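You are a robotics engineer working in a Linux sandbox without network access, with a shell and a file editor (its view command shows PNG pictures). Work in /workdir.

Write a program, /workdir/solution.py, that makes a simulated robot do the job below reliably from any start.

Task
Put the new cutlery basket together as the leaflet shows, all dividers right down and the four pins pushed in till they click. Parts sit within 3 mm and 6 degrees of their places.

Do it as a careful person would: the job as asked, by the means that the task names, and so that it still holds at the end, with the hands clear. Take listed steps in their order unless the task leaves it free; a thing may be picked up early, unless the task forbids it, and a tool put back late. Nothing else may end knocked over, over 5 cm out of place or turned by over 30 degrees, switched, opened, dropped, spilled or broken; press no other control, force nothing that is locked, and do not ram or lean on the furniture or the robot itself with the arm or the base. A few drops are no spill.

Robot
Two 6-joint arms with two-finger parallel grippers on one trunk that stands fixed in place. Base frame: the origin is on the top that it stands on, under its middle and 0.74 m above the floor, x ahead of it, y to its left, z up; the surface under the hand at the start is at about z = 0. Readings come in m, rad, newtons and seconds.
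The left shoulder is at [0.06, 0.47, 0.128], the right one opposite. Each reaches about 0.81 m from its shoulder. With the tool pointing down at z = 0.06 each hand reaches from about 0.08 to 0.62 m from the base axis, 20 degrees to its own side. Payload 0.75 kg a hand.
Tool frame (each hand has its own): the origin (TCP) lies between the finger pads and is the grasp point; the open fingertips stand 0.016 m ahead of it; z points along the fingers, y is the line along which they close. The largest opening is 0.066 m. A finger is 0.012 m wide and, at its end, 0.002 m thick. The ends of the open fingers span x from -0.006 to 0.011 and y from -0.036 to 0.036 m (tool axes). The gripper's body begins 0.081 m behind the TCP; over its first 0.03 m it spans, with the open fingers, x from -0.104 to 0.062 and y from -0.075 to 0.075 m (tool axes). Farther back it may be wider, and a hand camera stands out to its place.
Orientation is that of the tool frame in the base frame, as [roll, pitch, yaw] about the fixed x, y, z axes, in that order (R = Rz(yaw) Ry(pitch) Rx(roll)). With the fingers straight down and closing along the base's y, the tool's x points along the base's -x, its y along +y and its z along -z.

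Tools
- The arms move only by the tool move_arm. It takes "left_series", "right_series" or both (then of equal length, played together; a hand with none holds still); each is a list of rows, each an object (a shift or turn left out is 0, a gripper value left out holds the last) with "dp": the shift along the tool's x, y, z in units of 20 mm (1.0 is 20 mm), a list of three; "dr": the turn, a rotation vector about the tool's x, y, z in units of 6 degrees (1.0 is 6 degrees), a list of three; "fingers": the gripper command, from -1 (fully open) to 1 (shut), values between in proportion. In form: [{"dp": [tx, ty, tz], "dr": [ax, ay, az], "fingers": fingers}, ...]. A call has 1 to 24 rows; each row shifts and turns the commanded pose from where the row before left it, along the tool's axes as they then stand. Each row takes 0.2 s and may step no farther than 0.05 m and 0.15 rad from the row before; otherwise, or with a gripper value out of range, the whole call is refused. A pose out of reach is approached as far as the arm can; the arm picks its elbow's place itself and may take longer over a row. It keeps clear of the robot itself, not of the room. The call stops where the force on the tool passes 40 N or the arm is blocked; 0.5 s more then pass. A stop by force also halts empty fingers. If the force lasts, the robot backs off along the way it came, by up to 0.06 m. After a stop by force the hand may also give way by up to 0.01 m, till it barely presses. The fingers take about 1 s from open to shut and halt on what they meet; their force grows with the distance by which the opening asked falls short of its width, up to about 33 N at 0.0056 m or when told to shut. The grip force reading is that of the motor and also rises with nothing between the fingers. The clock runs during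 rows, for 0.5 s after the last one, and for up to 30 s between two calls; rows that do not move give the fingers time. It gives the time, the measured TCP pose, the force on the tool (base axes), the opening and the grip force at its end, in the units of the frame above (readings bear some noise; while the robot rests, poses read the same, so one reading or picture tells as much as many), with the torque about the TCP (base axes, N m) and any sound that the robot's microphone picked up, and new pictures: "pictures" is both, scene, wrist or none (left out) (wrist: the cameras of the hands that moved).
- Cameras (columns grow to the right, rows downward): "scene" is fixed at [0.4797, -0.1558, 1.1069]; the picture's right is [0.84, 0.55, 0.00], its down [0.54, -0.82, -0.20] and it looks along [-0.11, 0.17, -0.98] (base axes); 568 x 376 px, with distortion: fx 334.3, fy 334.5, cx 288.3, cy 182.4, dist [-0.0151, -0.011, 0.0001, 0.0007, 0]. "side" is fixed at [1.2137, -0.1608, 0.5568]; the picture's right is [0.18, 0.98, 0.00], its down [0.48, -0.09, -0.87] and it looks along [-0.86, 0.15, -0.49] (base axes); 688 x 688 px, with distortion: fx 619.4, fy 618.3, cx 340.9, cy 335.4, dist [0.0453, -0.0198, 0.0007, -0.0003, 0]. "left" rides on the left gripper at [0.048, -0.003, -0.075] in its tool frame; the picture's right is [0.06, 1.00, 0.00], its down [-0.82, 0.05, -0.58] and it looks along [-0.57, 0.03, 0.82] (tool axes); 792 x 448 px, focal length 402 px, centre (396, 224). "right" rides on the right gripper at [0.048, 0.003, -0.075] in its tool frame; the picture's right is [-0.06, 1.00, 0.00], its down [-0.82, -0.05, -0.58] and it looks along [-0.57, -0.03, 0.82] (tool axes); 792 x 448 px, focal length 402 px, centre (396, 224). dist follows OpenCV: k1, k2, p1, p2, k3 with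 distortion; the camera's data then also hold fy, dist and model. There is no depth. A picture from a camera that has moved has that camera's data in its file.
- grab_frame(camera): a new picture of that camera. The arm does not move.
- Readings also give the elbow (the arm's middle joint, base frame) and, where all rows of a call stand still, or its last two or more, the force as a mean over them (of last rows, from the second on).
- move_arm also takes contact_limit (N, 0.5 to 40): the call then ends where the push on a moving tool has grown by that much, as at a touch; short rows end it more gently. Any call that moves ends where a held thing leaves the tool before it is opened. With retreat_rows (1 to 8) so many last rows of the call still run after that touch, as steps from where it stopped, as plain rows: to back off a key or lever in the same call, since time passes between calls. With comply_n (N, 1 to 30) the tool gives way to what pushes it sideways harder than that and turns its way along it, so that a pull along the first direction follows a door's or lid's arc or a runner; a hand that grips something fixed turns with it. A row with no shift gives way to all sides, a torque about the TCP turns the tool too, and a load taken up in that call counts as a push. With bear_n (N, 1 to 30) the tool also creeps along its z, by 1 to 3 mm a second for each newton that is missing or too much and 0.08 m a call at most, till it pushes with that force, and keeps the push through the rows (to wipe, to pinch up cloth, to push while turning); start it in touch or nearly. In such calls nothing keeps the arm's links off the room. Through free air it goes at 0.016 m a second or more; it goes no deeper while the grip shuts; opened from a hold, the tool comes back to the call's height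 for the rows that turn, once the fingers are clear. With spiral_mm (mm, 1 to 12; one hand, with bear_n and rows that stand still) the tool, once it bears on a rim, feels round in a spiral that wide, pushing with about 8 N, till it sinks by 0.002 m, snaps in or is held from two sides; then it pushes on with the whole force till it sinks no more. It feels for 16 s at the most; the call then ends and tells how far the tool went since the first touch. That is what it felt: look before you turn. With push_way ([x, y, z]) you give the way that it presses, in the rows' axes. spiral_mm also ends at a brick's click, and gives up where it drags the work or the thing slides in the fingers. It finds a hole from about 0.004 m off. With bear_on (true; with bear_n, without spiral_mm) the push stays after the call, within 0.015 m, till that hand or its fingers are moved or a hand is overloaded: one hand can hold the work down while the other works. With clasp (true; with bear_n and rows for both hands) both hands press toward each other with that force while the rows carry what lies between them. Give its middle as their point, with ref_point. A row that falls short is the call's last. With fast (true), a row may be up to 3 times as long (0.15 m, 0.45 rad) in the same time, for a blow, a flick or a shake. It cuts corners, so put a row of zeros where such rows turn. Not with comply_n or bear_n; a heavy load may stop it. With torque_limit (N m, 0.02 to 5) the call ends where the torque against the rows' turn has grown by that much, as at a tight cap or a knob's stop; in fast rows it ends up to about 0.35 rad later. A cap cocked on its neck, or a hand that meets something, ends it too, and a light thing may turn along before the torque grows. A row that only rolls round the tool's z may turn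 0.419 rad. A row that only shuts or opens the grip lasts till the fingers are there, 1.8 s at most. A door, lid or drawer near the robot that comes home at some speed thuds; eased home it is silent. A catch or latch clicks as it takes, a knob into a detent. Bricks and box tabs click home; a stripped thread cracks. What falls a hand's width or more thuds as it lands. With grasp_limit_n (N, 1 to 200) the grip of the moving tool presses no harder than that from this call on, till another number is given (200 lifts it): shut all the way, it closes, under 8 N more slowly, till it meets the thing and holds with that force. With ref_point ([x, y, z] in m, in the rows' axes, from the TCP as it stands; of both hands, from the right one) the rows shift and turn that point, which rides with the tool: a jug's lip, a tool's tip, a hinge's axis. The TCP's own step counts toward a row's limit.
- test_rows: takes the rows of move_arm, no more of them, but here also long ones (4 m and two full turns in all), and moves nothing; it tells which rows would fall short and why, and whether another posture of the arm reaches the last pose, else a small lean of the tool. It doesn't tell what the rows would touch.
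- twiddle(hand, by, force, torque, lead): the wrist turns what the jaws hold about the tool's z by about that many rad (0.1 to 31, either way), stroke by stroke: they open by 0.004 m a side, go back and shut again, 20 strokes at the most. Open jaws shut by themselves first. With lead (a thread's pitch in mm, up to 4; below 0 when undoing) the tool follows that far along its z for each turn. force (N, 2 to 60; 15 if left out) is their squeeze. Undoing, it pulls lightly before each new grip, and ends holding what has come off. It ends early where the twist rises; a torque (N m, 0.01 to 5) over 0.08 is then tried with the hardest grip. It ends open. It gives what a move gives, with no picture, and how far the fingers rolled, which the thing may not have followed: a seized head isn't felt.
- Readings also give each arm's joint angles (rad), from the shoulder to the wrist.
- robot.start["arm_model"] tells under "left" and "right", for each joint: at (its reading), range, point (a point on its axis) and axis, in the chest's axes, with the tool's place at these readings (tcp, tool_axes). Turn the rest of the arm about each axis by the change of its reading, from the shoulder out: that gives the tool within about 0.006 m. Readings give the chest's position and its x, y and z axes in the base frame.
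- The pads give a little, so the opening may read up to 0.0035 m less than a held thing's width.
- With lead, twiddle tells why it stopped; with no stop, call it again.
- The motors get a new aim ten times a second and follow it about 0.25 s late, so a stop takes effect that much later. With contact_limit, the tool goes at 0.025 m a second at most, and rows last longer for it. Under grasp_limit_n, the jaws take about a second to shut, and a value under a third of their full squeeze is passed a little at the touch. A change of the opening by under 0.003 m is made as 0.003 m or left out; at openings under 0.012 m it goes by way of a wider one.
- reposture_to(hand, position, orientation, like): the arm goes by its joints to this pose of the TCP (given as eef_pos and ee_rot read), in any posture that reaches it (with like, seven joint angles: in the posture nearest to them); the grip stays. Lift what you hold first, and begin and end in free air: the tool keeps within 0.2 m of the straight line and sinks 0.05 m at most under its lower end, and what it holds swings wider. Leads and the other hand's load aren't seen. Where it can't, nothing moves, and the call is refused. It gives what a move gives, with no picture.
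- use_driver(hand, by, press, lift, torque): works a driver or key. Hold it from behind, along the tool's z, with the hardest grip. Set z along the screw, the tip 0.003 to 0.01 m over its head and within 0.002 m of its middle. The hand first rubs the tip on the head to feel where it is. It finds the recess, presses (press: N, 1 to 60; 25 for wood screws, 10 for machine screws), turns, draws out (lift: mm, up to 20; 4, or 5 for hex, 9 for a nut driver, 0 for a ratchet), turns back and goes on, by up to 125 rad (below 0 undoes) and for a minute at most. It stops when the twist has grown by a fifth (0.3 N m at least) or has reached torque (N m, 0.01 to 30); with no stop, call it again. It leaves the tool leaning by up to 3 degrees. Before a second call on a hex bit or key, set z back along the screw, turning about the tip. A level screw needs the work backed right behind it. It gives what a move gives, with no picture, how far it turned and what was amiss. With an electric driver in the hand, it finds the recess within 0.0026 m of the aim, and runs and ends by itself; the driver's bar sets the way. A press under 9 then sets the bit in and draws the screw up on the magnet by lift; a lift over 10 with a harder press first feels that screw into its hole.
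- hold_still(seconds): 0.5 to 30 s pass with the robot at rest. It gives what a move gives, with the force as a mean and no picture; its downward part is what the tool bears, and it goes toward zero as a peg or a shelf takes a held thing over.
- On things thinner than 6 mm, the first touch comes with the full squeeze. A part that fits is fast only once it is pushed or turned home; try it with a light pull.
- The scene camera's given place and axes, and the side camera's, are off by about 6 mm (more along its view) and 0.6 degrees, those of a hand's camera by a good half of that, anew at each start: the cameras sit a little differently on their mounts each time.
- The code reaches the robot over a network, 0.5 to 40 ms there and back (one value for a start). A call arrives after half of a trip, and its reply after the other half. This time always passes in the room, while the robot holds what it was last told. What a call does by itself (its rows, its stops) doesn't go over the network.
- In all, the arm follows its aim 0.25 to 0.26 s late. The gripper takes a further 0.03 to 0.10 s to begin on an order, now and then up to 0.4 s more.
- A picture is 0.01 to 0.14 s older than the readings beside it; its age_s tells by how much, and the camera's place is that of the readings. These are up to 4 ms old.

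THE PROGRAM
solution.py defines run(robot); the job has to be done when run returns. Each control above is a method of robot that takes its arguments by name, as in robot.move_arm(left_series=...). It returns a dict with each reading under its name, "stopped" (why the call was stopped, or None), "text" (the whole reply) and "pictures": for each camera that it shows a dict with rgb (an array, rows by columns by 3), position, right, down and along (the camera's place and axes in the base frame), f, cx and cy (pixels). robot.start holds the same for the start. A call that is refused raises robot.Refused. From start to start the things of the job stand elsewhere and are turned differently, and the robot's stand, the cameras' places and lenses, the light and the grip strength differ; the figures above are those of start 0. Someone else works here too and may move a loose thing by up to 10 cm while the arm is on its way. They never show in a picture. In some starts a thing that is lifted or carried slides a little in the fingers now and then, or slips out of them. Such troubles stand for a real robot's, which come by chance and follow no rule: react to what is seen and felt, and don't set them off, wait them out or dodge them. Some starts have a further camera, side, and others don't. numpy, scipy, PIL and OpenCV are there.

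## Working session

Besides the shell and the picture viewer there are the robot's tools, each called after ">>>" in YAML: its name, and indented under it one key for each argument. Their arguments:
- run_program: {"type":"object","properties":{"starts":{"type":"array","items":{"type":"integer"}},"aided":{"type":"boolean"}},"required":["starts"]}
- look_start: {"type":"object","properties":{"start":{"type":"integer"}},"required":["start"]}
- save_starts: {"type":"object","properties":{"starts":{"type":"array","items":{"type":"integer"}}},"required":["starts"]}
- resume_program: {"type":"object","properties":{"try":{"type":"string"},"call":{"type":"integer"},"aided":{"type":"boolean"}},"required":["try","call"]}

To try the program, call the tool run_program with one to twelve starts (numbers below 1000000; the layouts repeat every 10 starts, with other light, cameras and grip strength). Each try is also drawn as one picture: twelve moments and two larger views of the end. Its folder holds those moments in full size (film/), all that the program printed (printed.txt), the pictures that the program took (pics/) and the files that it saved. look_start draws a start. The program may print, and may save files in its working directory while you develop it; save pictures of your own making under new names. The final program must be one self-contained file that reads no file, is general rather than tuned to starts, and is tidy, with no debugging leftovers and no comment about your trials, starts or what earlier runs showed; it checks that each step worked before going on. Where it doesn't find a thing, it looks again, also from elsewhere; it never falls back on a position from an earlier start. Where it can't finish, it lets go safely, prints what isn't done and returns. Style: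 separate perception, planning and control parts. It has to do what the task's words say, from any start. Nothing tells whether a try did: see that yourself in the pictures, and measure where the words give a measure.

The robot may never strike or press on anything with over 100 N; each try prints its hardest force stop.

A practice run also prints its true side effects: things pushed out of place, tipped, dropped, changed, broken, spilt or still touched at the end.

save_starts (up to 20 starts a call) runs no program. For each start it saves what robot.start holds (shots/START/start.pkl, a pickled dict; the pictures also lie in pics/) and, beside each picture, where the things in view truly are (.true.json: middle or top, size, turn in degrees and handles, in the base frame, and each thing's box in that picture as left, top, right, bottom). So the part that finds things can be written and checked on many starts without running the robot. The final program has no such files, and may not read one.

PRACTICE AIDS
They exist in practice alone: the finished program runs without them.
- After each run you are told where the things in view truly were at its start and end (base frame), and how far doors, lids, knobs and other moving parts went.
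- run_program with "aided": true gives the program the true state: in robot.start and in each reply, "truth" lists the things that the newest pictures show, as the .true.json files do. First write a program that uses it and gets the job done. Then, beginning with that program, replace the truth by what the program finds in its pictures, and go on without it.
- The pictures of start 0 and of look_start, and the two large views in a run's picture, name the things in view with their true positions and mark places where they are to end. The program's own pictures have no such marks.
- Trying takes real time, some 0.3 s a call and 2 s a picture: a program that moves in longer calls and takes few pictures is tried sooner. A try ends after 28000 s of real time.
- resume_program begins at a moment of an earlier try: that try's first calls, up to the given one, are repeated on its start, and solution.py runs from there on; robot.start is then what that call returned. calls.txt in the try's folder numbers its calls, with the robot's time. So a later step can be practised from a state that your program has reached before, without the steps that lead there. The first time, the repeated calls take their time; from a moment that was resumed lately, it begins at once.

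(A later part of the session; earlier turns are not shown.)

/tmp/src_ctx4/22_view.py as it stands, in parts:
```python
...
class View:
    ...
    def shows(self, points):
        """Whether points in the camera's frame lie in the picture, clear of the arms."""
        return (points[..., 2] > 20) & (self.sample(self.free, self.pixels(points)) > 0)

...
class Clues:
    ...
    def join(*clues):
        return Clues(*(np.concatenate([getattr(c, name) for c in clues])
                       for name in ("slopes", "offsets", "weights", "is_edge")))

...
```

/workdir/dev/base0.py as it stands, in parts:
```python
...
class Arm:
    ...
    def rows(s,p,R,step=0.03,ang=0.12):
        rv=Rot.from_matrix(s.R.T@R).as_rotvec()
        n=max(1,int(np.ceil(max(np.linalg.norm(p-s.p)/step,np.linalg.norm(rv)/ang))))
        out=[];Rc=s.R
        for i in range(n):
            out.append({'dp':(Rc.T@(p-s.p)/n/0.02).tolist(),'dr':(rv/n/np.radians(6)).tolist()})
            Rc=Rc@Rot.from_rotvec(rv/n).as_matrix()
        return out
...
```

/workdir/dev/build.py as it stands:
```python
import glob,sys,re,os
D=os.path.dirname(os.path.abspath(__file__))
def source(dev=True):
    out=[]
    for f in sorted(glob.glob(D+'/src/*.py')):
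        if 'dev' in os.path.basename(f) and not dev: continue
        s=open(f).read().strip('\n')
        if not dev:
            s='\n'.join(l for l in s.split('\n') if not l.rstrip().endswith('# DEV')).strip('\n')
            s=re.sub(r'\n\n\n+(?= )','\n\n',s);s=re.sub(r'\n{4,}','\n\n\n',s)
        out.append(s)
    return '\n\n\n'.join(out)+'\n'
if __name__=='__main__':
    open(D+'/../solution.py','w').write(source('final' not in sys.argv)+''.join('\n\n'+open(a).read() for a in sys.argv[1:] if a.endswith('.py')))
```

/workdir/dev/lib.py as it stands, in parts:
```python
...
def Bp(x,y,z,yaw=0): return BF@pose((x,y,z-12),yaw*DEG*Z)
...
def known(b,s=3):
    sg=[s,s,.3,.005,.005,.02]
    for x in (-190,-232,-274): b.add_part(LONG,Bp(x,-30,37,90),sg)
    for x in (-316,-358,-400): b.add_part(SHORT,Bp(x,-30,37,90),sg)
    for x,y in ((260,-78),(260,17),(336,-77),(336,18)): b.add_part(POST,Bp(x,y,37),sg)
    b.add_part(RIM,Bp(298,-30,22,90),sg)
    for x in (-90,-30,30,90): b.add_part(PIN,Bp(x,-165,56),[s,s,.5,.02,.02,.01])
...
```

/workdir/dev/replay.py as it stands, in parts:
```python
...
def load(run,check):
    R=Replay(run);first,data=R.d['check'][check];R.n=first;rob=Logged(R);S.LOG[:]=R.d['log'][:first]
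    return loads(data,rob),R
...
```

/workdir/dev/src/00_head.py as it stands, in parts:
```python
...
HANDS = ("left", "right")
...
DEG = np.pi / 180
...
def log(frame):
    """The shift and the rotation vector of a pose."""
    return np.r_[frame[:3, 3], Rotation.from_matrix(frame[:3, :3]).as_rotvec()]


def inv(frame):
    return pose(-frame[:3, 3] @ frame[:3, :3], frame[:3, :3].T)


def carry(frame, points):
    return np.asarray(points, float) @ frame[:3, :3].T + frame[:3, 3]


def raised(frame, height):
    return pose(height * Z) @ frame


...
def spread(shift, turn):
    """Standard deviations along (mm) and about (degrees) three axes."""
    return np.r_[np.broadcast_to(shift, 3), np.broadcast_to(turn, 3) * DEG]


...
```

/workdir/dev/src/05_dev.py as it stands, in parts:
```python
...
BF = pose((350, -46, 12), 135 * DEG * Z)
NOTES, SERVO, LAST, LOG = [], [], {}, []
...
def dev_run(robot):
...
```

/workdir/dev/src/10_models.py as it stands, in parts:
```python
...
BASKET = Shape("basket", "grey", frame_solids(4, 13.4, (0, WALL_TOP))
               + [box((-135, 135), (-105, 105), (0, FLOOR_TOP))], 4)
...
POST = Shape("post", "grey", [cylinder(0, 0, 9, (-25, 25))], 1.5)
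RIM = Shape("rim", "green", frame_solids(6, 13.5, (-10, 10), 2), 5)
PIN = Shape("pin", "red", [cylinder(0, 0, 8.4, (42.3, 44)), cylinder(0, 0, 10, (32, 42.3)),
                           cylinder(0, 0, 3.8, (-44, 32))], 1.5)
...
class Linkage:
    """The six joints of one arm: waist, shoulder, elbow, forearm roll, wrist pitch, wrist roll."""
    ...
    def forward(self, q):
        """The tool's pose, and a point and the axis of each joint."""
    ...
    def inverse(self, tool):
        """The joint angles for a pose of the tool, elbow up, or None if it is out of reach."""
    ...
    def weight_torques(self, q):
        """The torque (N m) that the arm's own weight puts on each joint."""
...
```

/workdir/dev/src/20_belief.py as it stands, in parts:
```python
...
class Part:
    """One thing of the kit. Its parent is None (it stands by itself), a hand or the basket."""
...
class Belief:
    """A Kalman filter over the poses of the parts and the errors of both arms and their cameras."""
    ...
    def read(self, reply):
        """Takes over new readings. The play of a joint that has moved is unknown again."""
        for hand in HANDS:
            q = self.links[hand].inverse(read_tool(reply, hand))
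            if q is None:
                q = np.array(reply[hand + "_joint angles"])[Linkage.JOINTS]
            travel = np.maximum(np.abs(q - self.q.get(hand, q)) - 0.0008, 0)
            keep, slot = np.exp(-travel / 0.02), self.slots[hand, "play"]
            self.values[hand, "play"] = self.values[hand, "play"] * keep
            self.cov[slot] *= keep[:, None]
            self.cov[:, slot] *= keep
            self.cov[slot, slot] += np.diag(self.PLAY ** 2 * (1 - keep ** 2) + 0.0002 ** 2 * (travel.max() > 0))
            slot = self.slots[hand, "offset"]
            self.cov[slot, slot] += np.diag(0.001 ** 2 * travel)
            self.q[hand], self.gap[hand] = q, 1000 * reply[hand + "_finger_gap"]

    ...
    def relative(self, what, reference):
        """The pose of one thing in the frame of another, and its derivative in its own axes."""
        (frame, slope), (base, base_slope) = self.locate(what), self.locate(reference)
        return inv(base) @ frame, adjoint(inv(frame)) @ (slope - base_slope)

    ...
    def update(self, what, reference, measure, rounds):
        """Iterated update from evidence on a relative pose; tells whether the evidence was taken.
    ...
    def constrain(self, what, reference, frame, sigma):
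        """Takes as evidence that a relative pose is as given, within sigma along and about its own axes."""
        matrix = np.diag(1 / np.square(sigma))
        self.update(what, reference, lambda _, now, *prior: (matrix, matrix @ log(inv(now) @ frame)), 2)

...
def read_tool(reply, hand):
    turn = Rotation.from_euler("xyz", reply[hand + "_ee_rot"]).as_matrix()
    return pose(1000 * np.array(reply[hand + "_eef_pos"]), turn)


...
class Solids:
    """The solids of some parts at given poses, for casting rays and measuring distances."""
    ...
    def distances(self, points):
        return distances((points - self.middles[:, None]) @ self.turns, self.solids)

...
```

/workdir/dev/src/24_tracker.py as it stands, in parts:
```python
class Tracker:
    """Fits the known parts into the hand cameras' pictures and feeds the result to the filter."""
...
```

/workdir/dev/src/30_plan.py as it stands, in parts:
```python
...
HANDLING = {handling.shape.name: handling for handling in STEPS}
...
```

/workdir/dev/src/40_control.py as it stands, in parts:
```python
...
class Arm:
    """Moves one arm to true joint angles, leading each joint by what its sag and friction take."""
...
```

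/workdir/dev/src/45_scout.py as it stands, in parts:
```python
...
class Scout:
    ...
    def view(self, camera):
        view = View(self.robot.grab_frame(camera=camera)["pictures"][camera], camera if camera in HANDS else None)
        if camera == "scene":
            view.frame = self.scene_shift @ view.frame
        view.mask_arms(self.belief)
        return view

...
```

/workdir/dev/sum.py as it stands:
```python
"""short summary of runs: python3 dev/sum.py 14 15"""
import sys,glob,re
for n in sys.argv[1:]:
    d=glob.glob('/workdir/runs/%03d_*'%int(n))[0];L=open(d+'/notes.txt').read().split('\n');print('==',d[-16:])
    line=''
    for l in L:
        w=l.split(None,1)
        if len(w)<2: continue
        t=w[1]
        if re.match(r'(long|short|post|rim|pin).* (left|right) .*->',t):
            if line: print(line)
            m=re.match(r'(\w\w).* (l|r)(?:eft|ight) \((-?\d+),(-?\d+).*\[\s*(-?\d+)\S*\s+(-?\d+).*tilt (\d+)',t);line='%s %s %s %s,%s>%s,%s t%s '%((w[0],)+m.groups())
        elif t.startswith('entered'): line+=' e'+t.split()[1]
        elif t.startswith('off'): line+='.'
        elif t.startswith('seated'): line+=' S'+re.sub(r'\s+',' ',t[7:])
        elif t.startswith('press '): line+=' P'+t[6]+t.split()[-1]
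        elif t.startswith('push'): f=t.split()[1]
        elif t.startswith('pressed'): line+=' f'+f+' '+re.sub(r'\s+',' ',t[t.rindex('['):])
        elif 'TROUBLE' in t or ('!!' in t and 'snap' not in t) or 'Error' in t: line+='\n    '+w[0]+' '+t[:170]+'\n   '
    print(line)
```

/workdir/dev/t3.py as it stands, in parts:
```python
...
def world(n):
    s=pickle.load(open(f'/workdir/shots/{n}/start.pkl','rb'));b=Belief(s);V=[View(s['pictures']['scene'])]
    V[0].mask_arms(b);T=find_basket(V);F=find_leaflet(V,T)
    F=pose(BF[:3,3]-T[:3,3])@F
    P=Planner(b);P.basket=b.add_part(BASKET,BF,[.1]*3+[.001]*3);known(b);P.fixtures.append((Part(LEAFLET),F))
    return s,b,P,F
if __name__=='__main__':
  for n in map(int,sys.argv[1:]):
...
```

>>> run_program:
  starts: [20,24]

```text
start 20: the program ran to its end; ended at 0 s after 0 calls; force stops 0; side effects: none; picture: runs/014_start20/film.png
truly, at the start (base frame, m): long divider middle [0.506, -0.159, 0.037], turned -135.0 degrees; long divider middle [0.535, -0.189, 0.037], turned -135.0 degrees; long divider middle [0.565, -0.219, 0.037], turned -135.0 degrees; short divider middle [0.595, -0.248, 0.037], turned -135.0 degrees; short divider middle [0.624, -0.278, 0.037], turned -135.0 degrees; short divider middle [0.654, -0.308, 0.037], turned -135.0 degrees; basket rim middle [0.161, 0.186, 0.022], turned -135.0 degrees; corner post middle [0.221, 0.193, 0.037], turned 135.0 degrees; corner post middle [0.154, 0.126, 0.037], turned 135.0 degrees; corner post middle [0.167, 0.246, 0.037], turned 135.0 degrees; corner post middle [0.1, 0.179, 0.037], turned 135.0 degrees; locking pin middle [0.53, 0.007, 0.056], turned 135.0 degrees; locking pin middle [0.488, 0.049, 0.056], turned 135.0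 degrees; locking pin middle [0.445, 0.092, 0.056], turned 135.0 degrees; locking pin middle [0.403, 0.134, 0.056], turned 135.0 degrees; basket bottom middle [0.35, -0.046, 0.042], turned 135.0 degrees
truly, at the end (base frame, m): long divider middle [0.506, -0.159, 0.037], turned -135.0 degrees; long divider middle [0.535, -0.189, 0.037], turned -135.0 degrees; long divider middle [0.565, -0.219, 0.037], turned -135.0 degrees; short divider middle [0.595, -0.248, 0.037], turned -135.0 degrees; short divider middle [0.624, -0.278, 0.037], turned -135.0 degrees; short divider middle [0.654, -0.308, 0.037], turned -135.0 degrees; basket rim middle [0.161, 0.186, 0.022], turned -135.0 degrees; corner post middle [0.221, 0.193, 0.037], turned 135.0 degrees; corner post middle [0.154, 0.126, 0.037], turned 135.0 degrees; corner post middle [0.167, 0.246, 0.037], turned 135.0 degrees; corner post middle [0.1, 0.179, 0.037], turned 135.0 degrees; locking pin middle [0.53, 0.007, 0.056], turned 135.0 degrees; locking pin middle [0.488, 0.049, 0.056], turned 135.0 degrees; locking pin middle [0.445, 0.092, 0.056], turned 135.0 degrees; locking pin middle [0.403, 0.134, 0.056], turned 135.0 degrees; basket bottom middle [0.35, -0.046, 0.042], turned 135.0 degrees
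   ~~~~~~~~~~^^^^^^^^^^
  File "solution.py", line 1992, in build
    checkpoint(self, handling)  # DEV
    ~~~~~~~~~~^^^^^^^^^^^^^^^^
  File "solution.py", line 133, in checkpoint
    CHECK[n] = (len(LOG), dumps(job)); note("CHECKPOINT", n, "%.0fs" % (time.time() - T0))
                          ~~~~~^^^^^
  File "solution.py", line 120, in dumps
    names.update({id(h): "STEPS[%d]" % k for k, h in enumerate(STEPS)}); names[id(job.robot)] = "robot"
                                                                                  ^^^^^^^^^
AttributeError: 'Job' object has no attribute 'robot'
 
0 calls 0 pictures 1 s

start 24: the program ran to its end; ended at 0 s after 0 calls; force stops 0; side effects: none; picture: runs/014_start24/film.png
truly, at the start (base frame, m): long divider middle [0.506, -0.159, 0.037], turned -135.0 degrees; long divider middle [0.535, -0.189, 0.037], turned -135.0 degrees; long divider middle [0.565, -0.219, 0.037], turned -135.0 degrees; short divider middle [0.595, -0.248, 0.037], turned -135.0 degrees; short divider middle [0.624, -0.278, 0.037], turned -135.0 degrees; short divider middle [0.654, -0.308, 0.037], turned -135.0 degrees; basket rim middle [0.161, 0.186, 0.022], turned -135.0 degrees; corner post middle [0.37, 0.187, 0.037], turned 105.0 degrees; corner post middle [0.154, 0.126, 0.037], turned 135.0 degrees; corner post middle [0.167, 0.246, 0.037], turned 135.0 degrees; corner post middle [0.1, 0.179, 0.037], turned 135.0 degrees; locking pin middle [0.53, 0.007, 0.056], turned 135.0 degrees; locking pin middle [0.488, 0.049, 0.056], turned 135.0 degrees; locking pin middle [0.445, 0.092, 0.056], turned 135.0 degrees; locking pin middle [0.403, 0.134, 0.056], turned 135.0 degrees; basket bottom middle [0.35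, -0.046, 0.042], turned 135.0 degrees
truly, at the end (base frame, m): long divider middle [0.506, -0.159, 0.037], turned -135.0 degrees; long divider middle [0.535, -0.189, 0.037], turned -135.0 degrees; long divider middle [0.565, -0.219, 0.037], turned -135.0 degrees; short divider middle [0.595, -0.248, 0.037], turned -135.0 degrees; short divider middle [0.624, -0.278, 0.037], turned -135.0 degrees; short divider middle [0.654, -0.308, 0.037], turned -135.0 degrees; basket rim middle [0.161, 0.186, 0.022], turned -135.0 degrees; corner post middle [0.37, 0.187, 0.037], turned 105.0 degrees; corner post middle [0.154, 0.126, 0.037], turned 135.0 degrees; corner post middle [0.167, 0.246, 0.037], turned 135.0 degrees; corner post middle [0.1, 0.179, 0.037], turned 135.0 degrees; locking pin middle [0.53, 0.007, 0.056], turned 135.0 degrees; locking pin middle [0.488, 0.049, 0.056], turned 135.0 degrees; locking pin middle [0.445, 0.092, 0.056], turned 135.0 degrees; locking pin middle [0.403, 0.134, 0.056], turned 135.0 degrees; basket bottom middle [0.35, -0.046, 0.042], turned 135.0 degrees
   ~~~~~~~~~~^^^^^^^^^^
  File "solution.py", line 1992, in build
    checkpoint(self, handling)  # DEV
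    ~~~~~~~~~~^^^^^^^^^^^^^^^^
  File "solution.py", line 133, in checkpoint
    CHECK[n] = (len(LOG), dumps(job)); note("CHECKPOINT", n, "%.0fs" % (time.time() - T0))
                          ~~~~~^^^^^
  File "solution.py", line 120, in dumps
    names.update({id(h): "STEPS[%d]" % k for k, h in enumerate(STEPS)}); names[id(job.robot)] = "robot"
                                                                                  ^^^^^^^^^
AttributeError: 'Job' object has no attribute 'robot'
 
0 calls 0 pictures 0 s
```

```bash
cd /workdir; python3 dev/sum.py 14 15
```

```text
== runs/014_start24
Traceback (most recent call last):
  File "/workdir/dev/sum.py", line 4, in <module>
    d=glob.glob('/workdir/runs/%03d_*'%int(n))[0];L=open(d+'/notes.txt').read().split('\n');print('==',d[-16:])
      ~~~~~~~~~~~~~~~~~~~~~~~~~~~~~~~~~~~~~~~~^^^
IndexError: list index out of range
```

```bash
cd /workdir; sed -i 's/names\[id(job.robot)\]/names[id(job.scout.robot)]/' dev/src/05_dev.py; python3 - <<'E'
p='/workdir/dev/sum.py';s=open(p).read()
s=s.replace("for n in sys.argv[1:]:\n    d=glob.glob('/workdir/runs/%03d_*'%int(n))[0];L=","for d in sorted(sum([glob.glob('/workdir/runs/%s*'%(n if '_' in n else '%03d_'%int(n))) for n in sys.argv[1:]],[])):\n    L=")
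open(p,'w').write(s)
E
cat > dev/mock.py <<'E'
"""kinematic mock to exercise the job's logic: python3 mock.py START [fault...]"""
import os;os.environ['REPLAY']='1';os.environ.setdefault('LOUD','')
from lib import *
S=sol_dev
class Mock:
    class Refused(Exception): pass
    def __init__(s,n,faults):
        s.start=pickle.load(open(f'/workdir/shots/{n}/start.pkl','rb'));s.f=faults;s.n=0
        s.links={h:Linkage(s.start,h) for h in HANDS};s.cmd={h:read_tool(s.start,h) for h in HANDS};s.T=dict(s.cmd);s.gap={h:66. for h in HANDS}
        b=Belief(s.start);known(b);s.things=[[p.shape,b.pose(p),None] for p in b.parts]+[[BASKET,BF,None]];s.heard=None;s.picks=0
    def pose(s,t): return t[1] if t[2] is None else s.T[t[2]]@t[1]
    def reply(s,**k):
        r=dict(stopped=None,text='',pictures={},heard=s.heard);s.heard=None
        for h in HANDS: r.update({h+'_eef_pos':s.T[h][:3,3]/1e3,h+'_ee_rot':Rotation.from_matrix(s.T[h][:3,:3]).as_euler('xyz'),h+'_finger_gap':s.gap[h]/1e3,h+'_force':[0,0,0]})
        r.update(k);return r
    def settle(s,h):
        L=s.links[h];q=L.inverse(s.cmd[h]);q0=L.inverse(s.T[h]);q=q+Arm.SAG*L.weight_torques(q);band=np.array([4,12,8,3.5,4.5,4.5])*1e-3
        s.T[h]=L.forward(np.clip(q0,q-band,q+band))[0]
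        if s.gap[h]==0:
            tip=carry(s.T[h],16*Z)
            for t in s.things:
                if t[0] is PIN and np.hypot(*(t[1][:2,3]-tip[:2]))<12 and t[1][2,3]>94 and tip[2]<t[1][2,3]+44:
                    t[1][2,3]=max(94,tip[2]-44)
                    if t[1][2,3]==94: s.heard='snap'
    def reposture_to(s,hand,position,orientation,like):
        s.cmd[hand]=pose(1e3*np.array(position),Rotation.from_euler('xyz',orientation).as_matrix());s.settle(hand);return s.reply()
    def move_arm(s,**k):
        (h,rows),=[(n[:-7],r) for n,r in k.items()];s.n+=1
        assert 1<=len(rows)<=24
        if s.n in s.f.get('stop',()): s.cmd[h]=s.T[h];return s.reply(stopped='force')
        for r in rows:
            if 'fingers' in r:
                g=(1-r['fingers'])*33;s.gap[h]=g
                for t in s.things[:-1]:
                    if g>0 and t[2]==h:
                        t[1],t[2]=s.pose(t),None
                        if t[0] is PIN and t[1][2,3]>141: t[1][2,3]=140
                        if t[0] is not PIN: t[1][2,3]=max(t[1][2,3],{RIM:116,POST:87}.get(t[0],42)) if abs(t[1][2,3]-{RIM:116,POST:87}.get(t[0],42))<4 else t[1][2,3]
                    elif g==0 and Solids([(Part(t[0]),s.pose(t))]).distances(s.T[h][None,:3,3]).min()<3:
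                        t[1],t[2]=inv(s.T[h])@s.pose(t),h;s.gap[h]=HANDLING[t[0].name].width-1;s.picks+=1;s.was=s.pose(t);s.since=s.n
            else:
                assert np.linalg.norm(r['dp'])<=2.5 and np.linalg.norm(r.get('dr',[0]))*6*DEG<=.15
                s.cmd[h]=s.cmd[h]@pose(20*np.array(r['dp']),6*DEG*np.array(r.get('dr',[0,0,0])));s.settle(h)
        for t in s.things:
            if t[2]==h and s.picks in s.f.get('slip',()) and s.n==s.since+2: t[1],t[2]=raised(s.was,0)@pose((0,0,0)),None;s.gap[h]=0.;s.picks+=100
        if s.picks>100: s.picks-=100;s.f['slip']=[k for k in s.f['slip'] if k!=s.picks]
        if s.n in s.f.get('move',()): s.things[7][1]=pose((0,-70,0))@s.things[7][1] if False else Bp(215,-170,37)
        return s.reply()
    def grab_frame(s,camera): return s.reply(pictures={camera:s.start['pictures'][camera]})
def patch(M):
    def match(b,part):
        c=[(np.linalg.norm(M.pose(t)[:3,3]-b.pose(part)[:3,3]),k) for k,t in enumerate(M.things) if t[0] is part.shape];d,k=min(c)
        if d>25: return None
        T=M.pose(M.things[k]);return min((T@pose(turn=a*DEG*Z) for a in (range(0,360,2) if part.shape.is_round else (0,180))),key=lambda U:np.linalg.norm((U-b.pose(part))[:3,:3]))
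    def fit(s,view,part,start=None):
        b=s.belief
        if not view.shows(carry(b.relative(part,(view.hand,'eye'))[0],part.shape.points[::3])).sum()>4: return None
        T=match(b,part)
        if T is None: return .1
        b.constrain(part,(view.hand,'eye'),inv(M.T[view.hand]@b.mount[view.hand])@T,spread(.3,.2));return .9
    S.Tracker.fit=fit
    def lock(s,view,basket):
        b=s.belief;b.constrain(basket,None,match(b,basket),spread(.1,.01));basket.is_checked=True;return True
    S.Tracker.lock_on=lock
    S.find_standing=lambda shape,view,*a:[M.pose(t).copy() for t in M.things if t[0] is shape and t[2] is None and (view.hand or shape is not POST)]
if __name__=='__main__':
    F={a.split('=')[0]:[int(x) for x in a.split('=')[1].split(',')] for a in sys.argv[2:] if '=' in a}
    M=Mock(int(sys.argv[1]),F);patch(M);job=dev_run(M)
    os.makedirs('/workdir/runs/999_mock',exist_ok=True);open('/workdir/runs/999_mock/notes.txt','w').write('\n'.join(S.NOTES));print(S.NOTES[-1][-900:],M.n)
E
cd dev; time LOUD= python3 mock.py 0; python3 sum.py 999
```

```text
The basket is put together; all four pins clicked.
526   move right 22 (-307,293,358|-21) 351
== ir/runs/999_mock
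23 lo r -190,-30>0,0 t10 .. e-7.3. S[ 0.13 -0.01 -0. -0. -0. -0.01]
51 lo l -0,0>0,-51 t10 .. e-11.3. S[-0.02 -0.09 -0.01 -0.02 0.01 0.01]
82 lo r -232,-30>0,0 t10 .. e-7.3. S[ 0.11 0. -0. -0. -0. -0.01]
112 lo r -274,-30>0,51 t10 .. e-7.4. S[ 0.09 0.01 -0. 0. -0. -0.01]
138 sh r -316,-30>66,0 t10 .. e-10.3. S[-0.05 -0.05 -0.01 -0.01 0.01 0.01]
166 sh r -358,-30>0,0 t20 .. e-10.5. S[-0.01 -0.05 -0.01 -0. 0. 0.01]
192 sh r -400,-30>-66,0 t30 .. e-10.7. S[-0.01 -0.06 -0.01 -0. 0. 0.01]
219 po r 260,17>-135,105 t30 .. e-7.4. S[ 0.04 0.01 -0.01 -0. -0. 0.01]
247 po r 336,18>-135,-105 t40 .. e-7.3. S[ 0.02 0.01 -0.01 0. -0. 0. ]
275 po l 336,-77>135,105 t0 .. e-7.3. S[ 0.01 -0.01 -0.01 -0. -0. 0. ]
299 po l 260,-78>135,-105 t0 .. e-7.4. S[ 0.03 -0.01 -0.01 -0. -0.01 -0. ]
323 ri l 298,-30>0,0 t10 .. e-12.9. S[-0.32 0.02 -6.89 0.12 1.16 -0.03]
350 pi l 90,-165>-135,105 t80 .. e-7.2. S[-0.03 -0.01 46. 0. 0. 0. ] Pr0 f2 [ 0. -0.]
395 pi l 30,-165>-135,-105 t60 .. e-7.2. S[-0.02 -0.01 46. 0. 0. 0. ] Pr30 f2 [0. 0.]
436 pi l -30,-165>135,105 t20 .. e-7.3. S[-0. 0.02 46. 0. 0. -0.01] Pr0 f2 [ 0. -0.]
481 pi l -90,-165>135,-105 t30 .. e-7.4. S[ 0.03 0.3 46. -0. 0. -0.04] Pl0 f2 [-0. -0.]
real	0m48.109s
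user	0m45.235s
sys	0m0.487s
```

```bash
cd /workdir; python3 dev/build.py
```

```text
(no output)
```

>>> run_program:
  starts: [20,24]

```text
start 20: the program ran to its end; ended at 1435 s after 899 calls; force stops 0; side effects: basket pin3 on the floor; picture: runs/015_start20/film.png
truly, at the start (base frame, m): long divider middle [0.506, -0.159, 0.037], turned -135.0 degrees; long divider middle [0.535, -0.189, 0.037], turned -135.0 degrees; long divider middle [0.565, -0.219, 0.037], turned -135.0 degrees; short divider middle [0.595, -0.248, 0.037], turned -135.0 degrees; short divider middle [0.624, -0.278, 0.037], turned -135.0 degrees; short divider middle [0.654, -0.308, 0.037], turned -135.0 degrees; basket rim middle [0.161, 0.186, 0.022], turned -135.0 degrees; corner post middle [0.221, 0.193, 0.037], turned 135.0 degrees; corner post middle [0.154, 0.126, 0.037], turned 135.0 degrees; corner post middle [0.167, 0.246, 0.037], turned 135.0 degrees; corner post middle [0.1, 0.179, 0.037], turned 135.0 degrees; locking pin middle [0.53, 0.007, 0.056], turned 135.0 degrees; locking pin middle [0.488, 0.049, 0.056], turned 135.0 degrees; locking pin middle [0.445, 0.092, 0.056], turned 135.0 degrees; locking pin middle [0.403, 0.134, 0.056], turned 135.0 degrees; basket bottom middle [0.35, -0.046, 0.042], turned 135.0 degrees
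truly, at the end (base frame, m): long divider middle [0.385, -0.01, 0.042], turned -45.0 degrees; long divider middle [0.35, -0.046, 0.042], turned -45.0 degrees; long divider middle [0.313, -0.083, 0.042], turned -45.0 degrees; short divider middle [0.302, 0.001, 0.042], turned -135.0 degrees; short divider middle [0.35, -0.046, 0.042], turned -135.0 degrees; short divider middle [0.397, -0.093, 0.042], turned -135.0 degrees; basket rim middle [0.349, -0.047, 0.116], turned -45.0 degrees; corner post middle [0.328, 0.123, 0.087], turned 150.0 degrees; corner post middle [0.371, -0.216, 0.087], turned -33.0 degrees; corner post middle [0.18, -0.026, 0.087], turned 122.0 degrees; corner post middle [0.519, -0.068, 0.087], turned 103.0 degrees; locking pin middle [0.328, 0.123, 0.094], turned 117.0 degrees; locking pin middle [0.519, -0.067, 0.094], turned -170.0 degrees; locking pin middle [0.371, -0.216, 0.094], turned -153.0 degrees; locking pin middle [0.398, 0.49, -0.733], turned -94.0 degrees; cutlery basket leaflet middle [0.166, -0.283, 0.133], turned 149.0 degrees
truly, parts that move: pizza box right side turns from 90 (shut) to 0 (open) degrees: 0 at the start, 0 to 0 on the way, 0 at the end
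Trouble: the right arm was stopped: stopped in row 6 (right hand): the held thing left the tool; the commanded pose is now the measured one.
Trouble: a pin has slipped out of the fingers.
Trouble: a pin is not where it was.
Trouble: a pin is not where it was.
Trouble: a pin is not where it was.
Trouble: a pin is not where it was.
(self.free, self.pixels(points)) > 0)
                                    ~~~~~~~~~~~^^^^^^^^^^^^^^^^^^^^^^^^^^^^^^^^
  File "solution.py", line 577, in sample
    return View.sample(image, pixels[:, None])[:, 0]
           ~~~~~~~~~~~^^^^^^^^^^^^^^^^^^^^^^^^
  File "solution.py", line 578, in sample
    return cv2.remap(image, pixels[..., 0], pixels[..., 1], cv2.INTER_LINEAR)
           ~~~~~~~~~^^^^^^^^^^^^^^^^^^^^^^^^^^^^^^^^^^^^^^^^^^^^^^^^^^^^^^^^^
cv2.error: OpenCV(4.12.0) /io/opencv/modules/imgproc/src/imgwarp.cpp:1703: error: (-215:Assertion failed) !_map1.empty() in function 'remap'

 
899 calls 267 pictures 2043 s

start 24: the program ran to its end; ended at 980 s after 736 calls; force stops 0; side effects: none; picture: runs/015_start24/film.png
truly, at the start (base frame, m): long divider middle [0.506, -0.159, 0.037], turned -135.0 degrees; long divider middle [0.535, -0.189, 0.037], turned -135.0 degrees; long divider middle [0.565, -0.219, 0.037], turned -135.0 degrees; short divider middle [0.595, -0.248, 0.037], turned -135.0 degrees; short divider middle [0.624, -0.278, 0.037], turned -135.0 degrees; short divider middle [0.654, -0.308, 0.037], turned -135.0 degrees; basket rim middle [0.161, 0.186, 0.022], turned -135.0 degrees; corner post middle [0.37, 0.187, 0.037], turned 105.0 degrees; corner post middle [0.154, 0.126, 0.037], turned 135.0 degrees; corner post middle [0.167, 0.246, 0.037], turned 135.0 degrees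; corner post middle [0.1, 0.179, 0.037], turned 135.0 degrees; locking pin middle [0.53, 0.007, 0.056], turned 135.0 degrees; locking pin middle [0.488, 0.049, 0.056], turned 135.0 degrees; locking pin middle [0.445, 0.092, 0.056], turned 135.0 degrees; locking pin middle [0.403, 0.134, 0.056], turned 135.0 degrees; basket bottom middle [0.35, -0.046, 0.042], turned 135.0 degrees
truly, at the end (base frame, m): long divider middle [0.386, -0.009, 0.042], turned -45.0 degrees; long divider middle [0.35, -0.046, 0.042], turned -45.0 degrees; long divider middle [0.313, -0.082, 0.042], turned -45.0 degrees; short divider middle [0.302, 0.002, 0.042], turned -135.0 degrees; short divider middle [0.35, -0.045, 0.042], turned -135.0 degrees; short divider middle [0.397, -0.092, 0.042], turned -135.0 degrees; basket rim middle [0.35, -0.045, 0.116], turned -45.0 degrees; corner post middle [0.328, 0.124, 0.087], turned 103.0 degrees; corner post middle [0.371, -0.215, 0.087], turned -14.0 degrees; corner post middle [0.52, -0.067, 0.087], turned -61.0 degrees; corner post middle [0.18, -0.025, 0.087], turned 135.0 degrees; locking pin middle [0.329, 0.124, 0.094], turned -135.0 degrees; locking pin middle [0.52, -0.067, 0.095], turned 134.0 degrees; locking pin middle [0.371, -0.215, 0.094], turned 136.0 degrees; locking pin middle [0.18, -0.024, 0.094], turned 164.0 degrees; cutlery basket leaflet middle [0.224, -0.288, 0.133], turned 131.0 degrees
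The basket is put together; all four pins clicked.
734   move right 18 (-307,293,358|-21) 
736 calls 203 pictures 1567 s
```

```bash
cd /workdir; python3 dev/sum.py 15
```

```text
== runs/015_start20
23 lo r -190,-23>0,0 t0 .. e-5.6. S[-0.9 -0.6 -2.1 -0.4 -1.1 0.2]
55 lo l -2,2>0,-51 t10 .. e-8.1. S[ 0.2 0.6 0.3 -0.1 0.1 -0.1]
99 lo r -234,-26>0,0 t0 .. e-5.4. S[-1.1 -1. -2. -0.3 -1.1 0.1]
136 lo r -276,-26>0,51 t10 .. e-6.9. S[-0.3 0.1 -1.8 -0.6 -0.4 0. ]
163 sh r -318,-26>66,0 t10 
    173 !! ['stopped in row 6 (right hand): the held thing left the tool; the commanded pose is now the measured one']
   
    173 TROUBLE the right arm was stopped: stopped in row 6 (right hand): the held thing left the tool; the commanded pose is now the measured one
   
184 sh r -317,-24>66,0 t10 .. e-9.5. S[ 0.7 0.6 -0. 0.1 0. 0. ]
226 sh r -359,-26>0,0 t20 .. e-9.1. S[ 0.6 0.3 0.5 0.1 0. -0.1]
260 sh r -402,-25>-66,0 t30 .. e-9.9. S[-0.2 -0.3 0.1 -0.3 0.1 0. ]
302 po r 258,18>-135,105 t30 .. e-6.8. S[ 0.4 0.4 0.1 -0.1 0.1 0.2]
338 po r 334,18>-135,-105 t40 .. e-7.0. S[-0.2 1. 0.7 0. -0.2 0.1]
385 po l 334,-77>135,105 t0 .. e-7.4. S[-0.1 -0. -0.7 -0.3 0.6 -0.9]
417 po l 258,-76>135,-105 t0 .. e-6.3. S[ 0.1 -0.1 -0. 0.7 -0.4 -0. ]
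448 ri l 296,-29>0,0 t10 .. e-4.7. S[-0.4 -0.4 -0.1 -0.1 -0. 0.1]
485 pi l 88,-163>-135,105 t80 
    502 TROUBLE a pin has slipped out of the fingers
   
    506 !! ['heard: thud']
   
511 pi l 28,-163>-135,105 t80 .... e-5.1. S[-0.8 -1.6 41.8 1.4 -1.1 0.1] Pr0 f10 [0.7 0.7]
568 pi l 20,-138>-135,-105 t60 
    576 TROUBLE a pin is not where it was
   
615 pi l -32,-163>-135,-105 t60 ... e-7.5. S[ 0.5 0.2 47.2 -1.1 1.5 0.1] Pr30 f21 [-0.1 -0.8]
685 pi l -46,-139>135,-105 t30 
    695 TROUBLE a pin is not where it was
   
720 pi l -93,-162>135,-105 t40 
    728 TROUBLE a pin is not where it was
   
777 pi l -82,-162>135,-105 t30 .. e-10.0. S[ 0.3 -0. 46. 0.3 -0.1 0.7] Pl0 f17 [0.1 0. ]
825 pi l -92,-163>135,105 t40 
    832 TROUBLE a pin is not where it was
   
    890 !! ["right hand out of reach, approached as far as the arm can: row 6 (row 6: the arm would meet the robot's body; short by 0.019 m and 0.035 rad)"]
   
    892 !! ["right hand out of reach, approached as far as the arm can: row 1 (row 1: the arm would meet the robot's body; short by 0.008 m and 0.017 rad)"]
   
    894 !! ["right hand out of reach, approached as far as the arm can: row 1 (row 1: the arm would meet the robot's body; short by 0.006 m and 0.017 rad)"]
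   
== runs/015_start24
23 lo r -194,-32>0,0 t0 ... e-6.2. S[-0.4 -0.7 0.3 -0.7 0.2 0. ]
63 lo l -7,-4>0,-51 t10 .. e-8.7. S[ 0.9 -0.2 0. -0.7 0.1 -0.3]
107 lo r -237,-31>0,0 t0 .. e-6.7. S[ 0.2 -0.1 0.1 -0.4 0.1 0. ]
142 lo r -279,-30>0,51 t10 ... e-7.0. S[ 0.4 -0.6 -1.8 -1. -0.8 0.1]
181 sh r -321,-29>66,0 t10 .. e-9.6. S[-0.3 0.3 -0.1 -0.3 -0. 0.2]
212 sh r -363,-30>0,0 t20 .. e-11.2. S[ 0.8 0.6 0.3 0.1 0.1 -0. ]
246 sh r -406,-30>-66,0 t30 .. e-11.1. S[ 1.5 1. 0.4 -0.1 0.1 -0.1]
281 po r 255,14>-135,105 t30 .. e-6.5. S[-0.3 -0.4 0.1 0. -0.2 -0.1]
322 po l 330,-80>-135,-105 t50 .... e1.5.... e2.9.... e-7.3. S[ 0.3 -0.8 -0.3 -0.3 -0.2 -1.2]
404 po l 330,14>135,105 t0 .. e-6.0. S[-0.1 0.4 -0.1 0.4 1.4 -0.2]
440 po l 145,-182>135,-105 t0 .. e-9.0. S[ 0.4 0.2 0. 0.4 0.2 -0.3]
467 ri l 293,-34>0,0 t10 .. e-5.4. S[-0.2 0.2 0.2 -0. -0. -0.1]
513 pi r 24,-168>-135,105 t40 ... e-8.2. S[-1.1 -0.7 47.3 0.3 0.2 -0.2] Pr0 f7 [0.5 0.4]
569 pi r -36,-167>-135,-105 t40 ... e-2.5. S[ 0.3 -0.4 47.1 0.5 -0.3 -0. ] Pr30 f9 [1.4 0.5]
628 pi l 84,-168>135,105 t10 .. e-6.1. S[ 0.4 0.8 46.7 -0.8 0.6 0.8] Pr0 f17 [ 0. -0.1]
681 pi l -96,-167>135,-105 t40 .. e-8.6. S[ 0.7 0.4 46.6 0.4 0.7 -0.1] Pl0 f7 [0.8 0.7]
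```

```bash
cd /workdir
python3 - <<'E'
import pickle,numpy as np
np.set_printoptions(precision=3,suppress=True,linewidth=200)
d=pickle.load(open('/workdir/runs/015_start20/log.pkl','rb'))
for rng,h in ((range(169,175),'right'),(range(494,507),'left')):
  for i in rng:
    n,k,r=d['log'][i];rows=[v for kk,v in k.items() if 'series' in kk]
    print(i+1,n,list(k)[0][:5],len(rows[0]) if rows else '',r['t'],r[h+'_eef_pos'],r[h+'_finger_gap'],r[h+'_grip_force'],r[h+'_force'],r.get('heard'),r['stopped'])
E
awk '$1>=485 && $1<=515' runs/015_start20/notes.txt | cut -c1-200
```

```text
170 move_arm right 2 256.9 [0.576, -0.2665, 0.0567] 0.026 0.0 [-12.1, -4.4, -1.9] None None
485    see rl ri [0.9, 0.84] ba88 lo96 lo88 lo98 sh88 sh86 pi99 pi9 pi88 pi9 po6 po49 sh9
485   seated [-0.4 -0.4 -0.1 -0.1 -0.   0.1]
485 CHECKPOINT 485 989s
485 pin left (88,-163,57|-136) -> [-135.  105.] tilt 80
485   move left 32 (86,-217,105|63)
489    see l pi [0.88] ba5 ri7 pi8 pi9 po4 po7 po4
493    settle 2 [ 0.4  0.2 -0.1  0.4 -0.1 -0.1]
494    see l pi [0.72] ba5 ri7 pi7 po7
494    settle 0 [ 0.1  0.  -0.6 -0.2 -0.1 -0.1]
495   gripped 15.6 [ 0.6  0.2  1.2  0.3  0.2 -0.1]
496 CHECKPOINT 496 1013s
496   move right 21 (-307,293,358|-21)
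497   move left 74 (-137,108,233|-115)
501   watch right 1.7
501   move right 13 (-183,308,410|-23)
502 TROUBLE a pin has slipped out of the fingers
502   move left 37 (304,-21,358|22)
504   move left 23 (358,-372,358|-21)
506 !! ['heard: thud']
506   move right 13 (-308,294,358|-21)
508 CHECKPOINT 508 1065s
509 pin [(0.97, '(-25,-152,0|-135)'), (0.91, '(-84,-152,0|-135)'), (0.9, '(33,-153,0|-135)'), (0.4, '(-96,-163,0|-135)'), (0.4, '(-36,-163,0|-135)'), (0.27, '(23,-166,0|-135)')]
509   watch right 0.7
509   move right 15 (-122,227,253|-12)
511    see r ba [0.75] lo9 lo8 sh8 sh8 ri7 pi9 pi9 pi9 po9 po3 po9
511 pin [(0.43, '(-36,-138,0|-135)'), (0.42, '(20,-138,0|-135)'), (0.4, '(-93,-143,0|-135)'), (0.4, '(26,-155,0|-135)'), (0.39, '(-93,-121,0|-135)'), (0.38, '(15,-121,0|-135)')]
511  add pin (-37,-137,56|-135) False
511  add pin (20,-138,56|-135) True
511 pin left (28,-163,57|-136) -> [-135.  105.] tilt 80
511   move left 39 (41,-215,105|74)
515    see l pi [0.85] ba6 ri7 pi8 pi8 po5 po7 po8 po3Traceback (most recent call last):
  File "<stdin>", line 7, in <module>
KeyError: 't'
```

View /workdir/runs/015_start20/film.png

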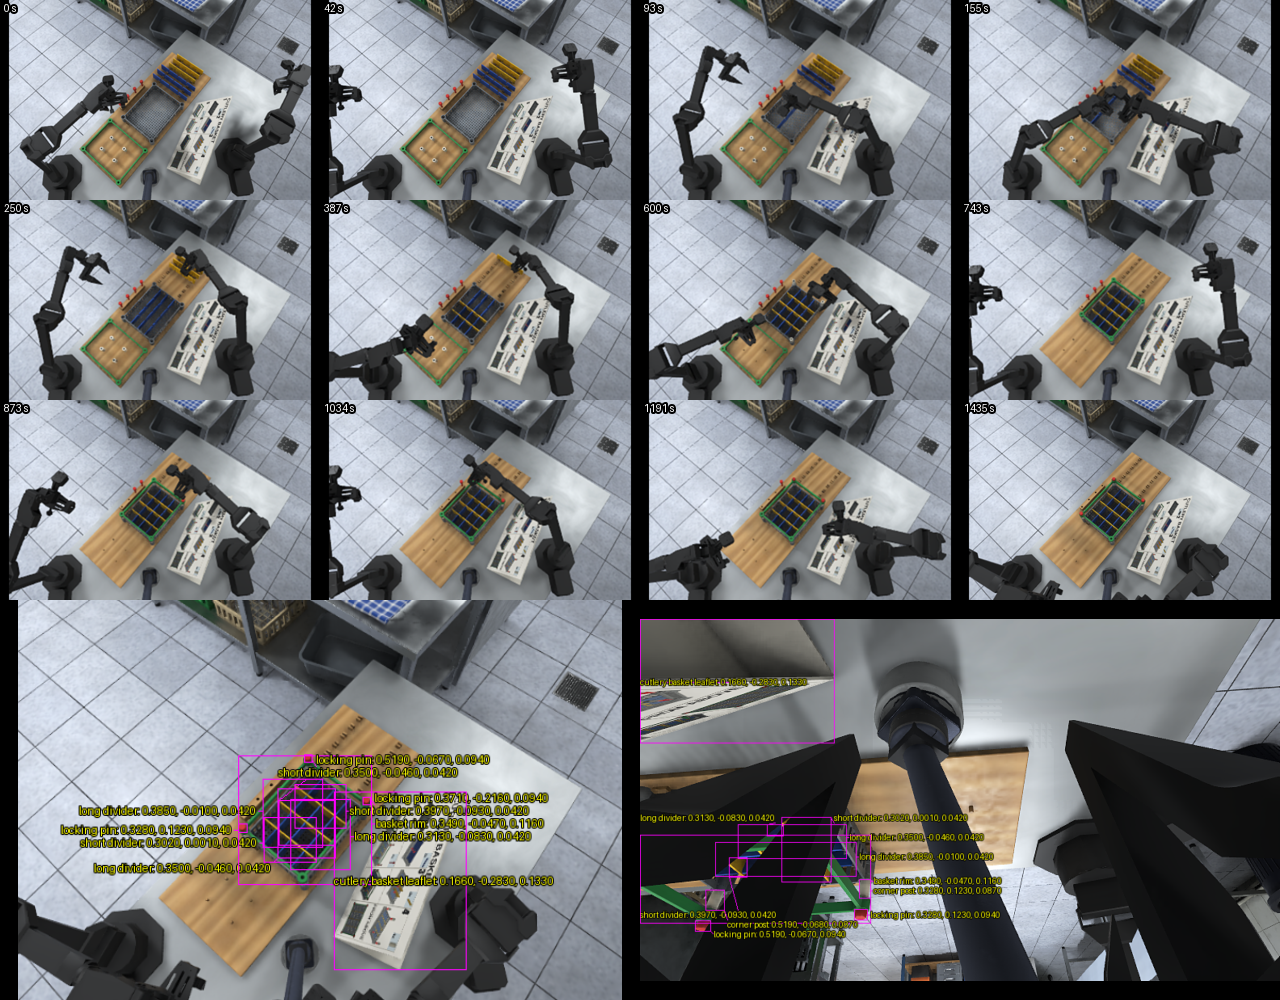

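```bash
cd /workdir; python3 - <<'E'
import pickle,numpy as np
np.set_printoptions(precision=3,suppress=True,linewidth=200)
d=pickle.load(open('/workdir/runs/015_start20/log.pkl','rb'))
for rng,h in ((range(169,176),'right'),(range(494,507),'left')):
  for i in rng:
    n,k,r=d['log'][i];rows=[v for kk,v in k.items() if 'series' in kk]
    if 't' in r: print(i+1,n,list(k)[0][:5],len(rows[0]) if rows else '',r['t'],r[h+'_eef_pos'],r[h+'_finger_gap'],r[h+'_grip_force'],r[h+'_force'],r.get('heard'),r['stopped'])
E
awk '$1>=163 && $1<=200' runs/015_start20/notes.txt | cut -c1-170; grep -h gripped runs/015*/notes.txt | awk '{printf "%s ",$3}'
```

```text
170 move_arm right 2 256.9 [0.576, -0.2665, 0.0567] 0.026 0.0 [-12.1, -4.4, -1.9] None None
172 move_arm right 1 258.1 [0.5761, -0.2659, 0.0576] 0.0031 29.2 [-12.3, -4.1, 0.5] None None
173 move_arm right 9 260.2 [0.5764, -0.2653, 0.0984] 0.0 22.5 [0.9, 0.1, 0.6] None stopped in row 6 (right hand): the held thing left the tool; the commanded pose is now the measured one
174 reposture_to hand  261.0 [0.5764, -0.2647, 0.1092] 0.0 22.7 [2.7, 1.5, -4.7] None None
175 move_arm right 4 262.3 [0.5765, -0.265, 0.1273] 0.0 22.4 [-15.2, -6.2, -2.9] None None
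176 move_arm left_ 23 267.5 [0.577, -0.2648, 0.1275] 0.0 23.0 [-11.3, -4.4, -2.5] None None
495 move_arm left_ 1 695.6 [0.4003, 0.1336, 0.0922] 0.0156 28.6 [-1.6, 0.7, 2.2] None None
496 move_arm left_ 9 697.9 [0.3988, 0.1338, 0.1506] 0.0156 28.7 [-0.7, 0.5, -5.3] None None
497 move_arm right 22 702.9 [0.3989, 0.1337, 0.1522] 0.0156 28.9 [0.2, -0.8, -3.7] None None
498 move_arm left_ 24 708.5 [0.4068, 0.0823, 0.2166] 0.0156 29.1 [-8.9, 8.7, -4.1] None None
499 move_arm left_ 24 713.8 [0.4559, -0.0556, 0.3366] 0.0156 29.3 [-7.3, 14.3, -5.6] None None
500 move_arm left_ 24 719.1 [0.3703, -0.2131, 0.2655] 0.0155 28.7 [-1.7, 9.1, 2.1] None None
501 move_arm left_ 3 720.2 [0.3722, -0.2185, 0.2292] 0.0155 29.0 [1.0, -2.9, 3.3] None None
502 move_arm right 14 723.8 [0.372, -0.2188, 0.2278] 0.0155 28.7 [0.7, -1.8, 2.0] None None
503 move_arm left_ 24 729.2 [0.2794, 0.0272, 0.3401] 0.0155 29.1 [3.8, -11.1, 6.3] None None
504 move_arm left_ 14 732.5 [0.1506, 0.188, 0.3568] 0.0155 28.8 [2.1, -5.4, 5.7] None None
505 move_arm left_ 24 737.9 [0.3597, 0.4724, 0.3509] 0.0155 29.5 [-2.4, -1.6, -0.4] None None
506 move_arm left_ 1 739.2 [0.3606, 0.4723, 0.3502] 0.0656 0.1 [3.4, -1.4, 5.2] thud None
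507 move_arm right 14 742.6 [0.3605, 0.4725, 0.3497] 0.0656 0.0 [2.4, -1.6, 3.9] None None
163    see lr lo [0.83, 0.93] ba67 lo88 lo97 sh7 sh8 sh9 ri98 pi8 po9 po9 po9 po99
163   seated [-0.3  0.1 -1.8 -0.6 -0.4  0. ]
163 CHECKPOINT 163 365s
163 short divider right (-318,-26,37|-90) -> [66.5  0. ] tilt 10
163   move right 22 (-318,10,110|-11)
166    see r sh [0.97] sh8 sh7
170    settle 2 [-0.4 -0.2 -0.2 -0.2 -0.2  0. ]
171    see r sh [0.87] sh6 sh4
171    settle 0 [ 0.  -0.2  0.  -0.3 -0.1 -0. ]
172   gripped 3.1 [-0.7  0.7 -0.9  0.3  0.1 -0. ]
173 !! ['stopped in row 6 (right hand): the held thing left the tool; the commanded pose is now the measured one']
173 TROUBLE the right arm was stopped: stopped in row 6 (right hand): the held thing left the tool; the commanded pose is now the measured one
175   move left 22 (297,-283,358|-23)
176   move left 7 (358,-372,358|-21)
178   move right 18 (-222,233,358|-19)
179   move right 7 (-307,293,358|-21)
181 CHECKPOINT 181 404s
182 short divider [(0.55, '(-309,-17,0|-92)'), (0.46, '(-351,-17,0|-92)'), (0.42, '(-387,-6,0|-88)'), (0.27, '(190,6,0|-90)'), (0.25, '(-409,-40,0|-90)')]
182  add short divider (-309,-17,37|-92) False
182   watch right 0.8
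182   move right 20 (-218,3,240|-18)
184    see r sh [0.91] sh9 sh9
184 short divider right (-317,-24,37|-90) -> [66.5  0. ] tilt 10
184   move right 16 (-317,12,110|-11)
187    see r sh [0.94] sh8 sh7
191    settle 2 [ 0.2  0.1  0.4  0.2 -0.1  0.3]
192    see r sh [0.85] sh7 sh4
197    settle 4 [ 0.1 -0.2  0.4  0.1 -0.2  0.3]
198   gripped 3.1 [ 0.1 -0.6 -1.3 -0.1  0.5  0.1]
199 CHECKPOINT 199 429s
199   move right 19 (65,30,142|-10)
200   watch left 1.2
200   move left 24 (270,8,343|41)
3.1 3.1 2.9 2.9 3.1 3.1 3.1 3.1 16.7 16.7 16.3 16.7 6.5 15.6 16.2 16.7 17.3 2.9 2.9 2.9 2.9 3.1 3.1 3.1 16.4 16.4 16.6 16.6 6.2 16.4 18.2 16.9 16.6 
```

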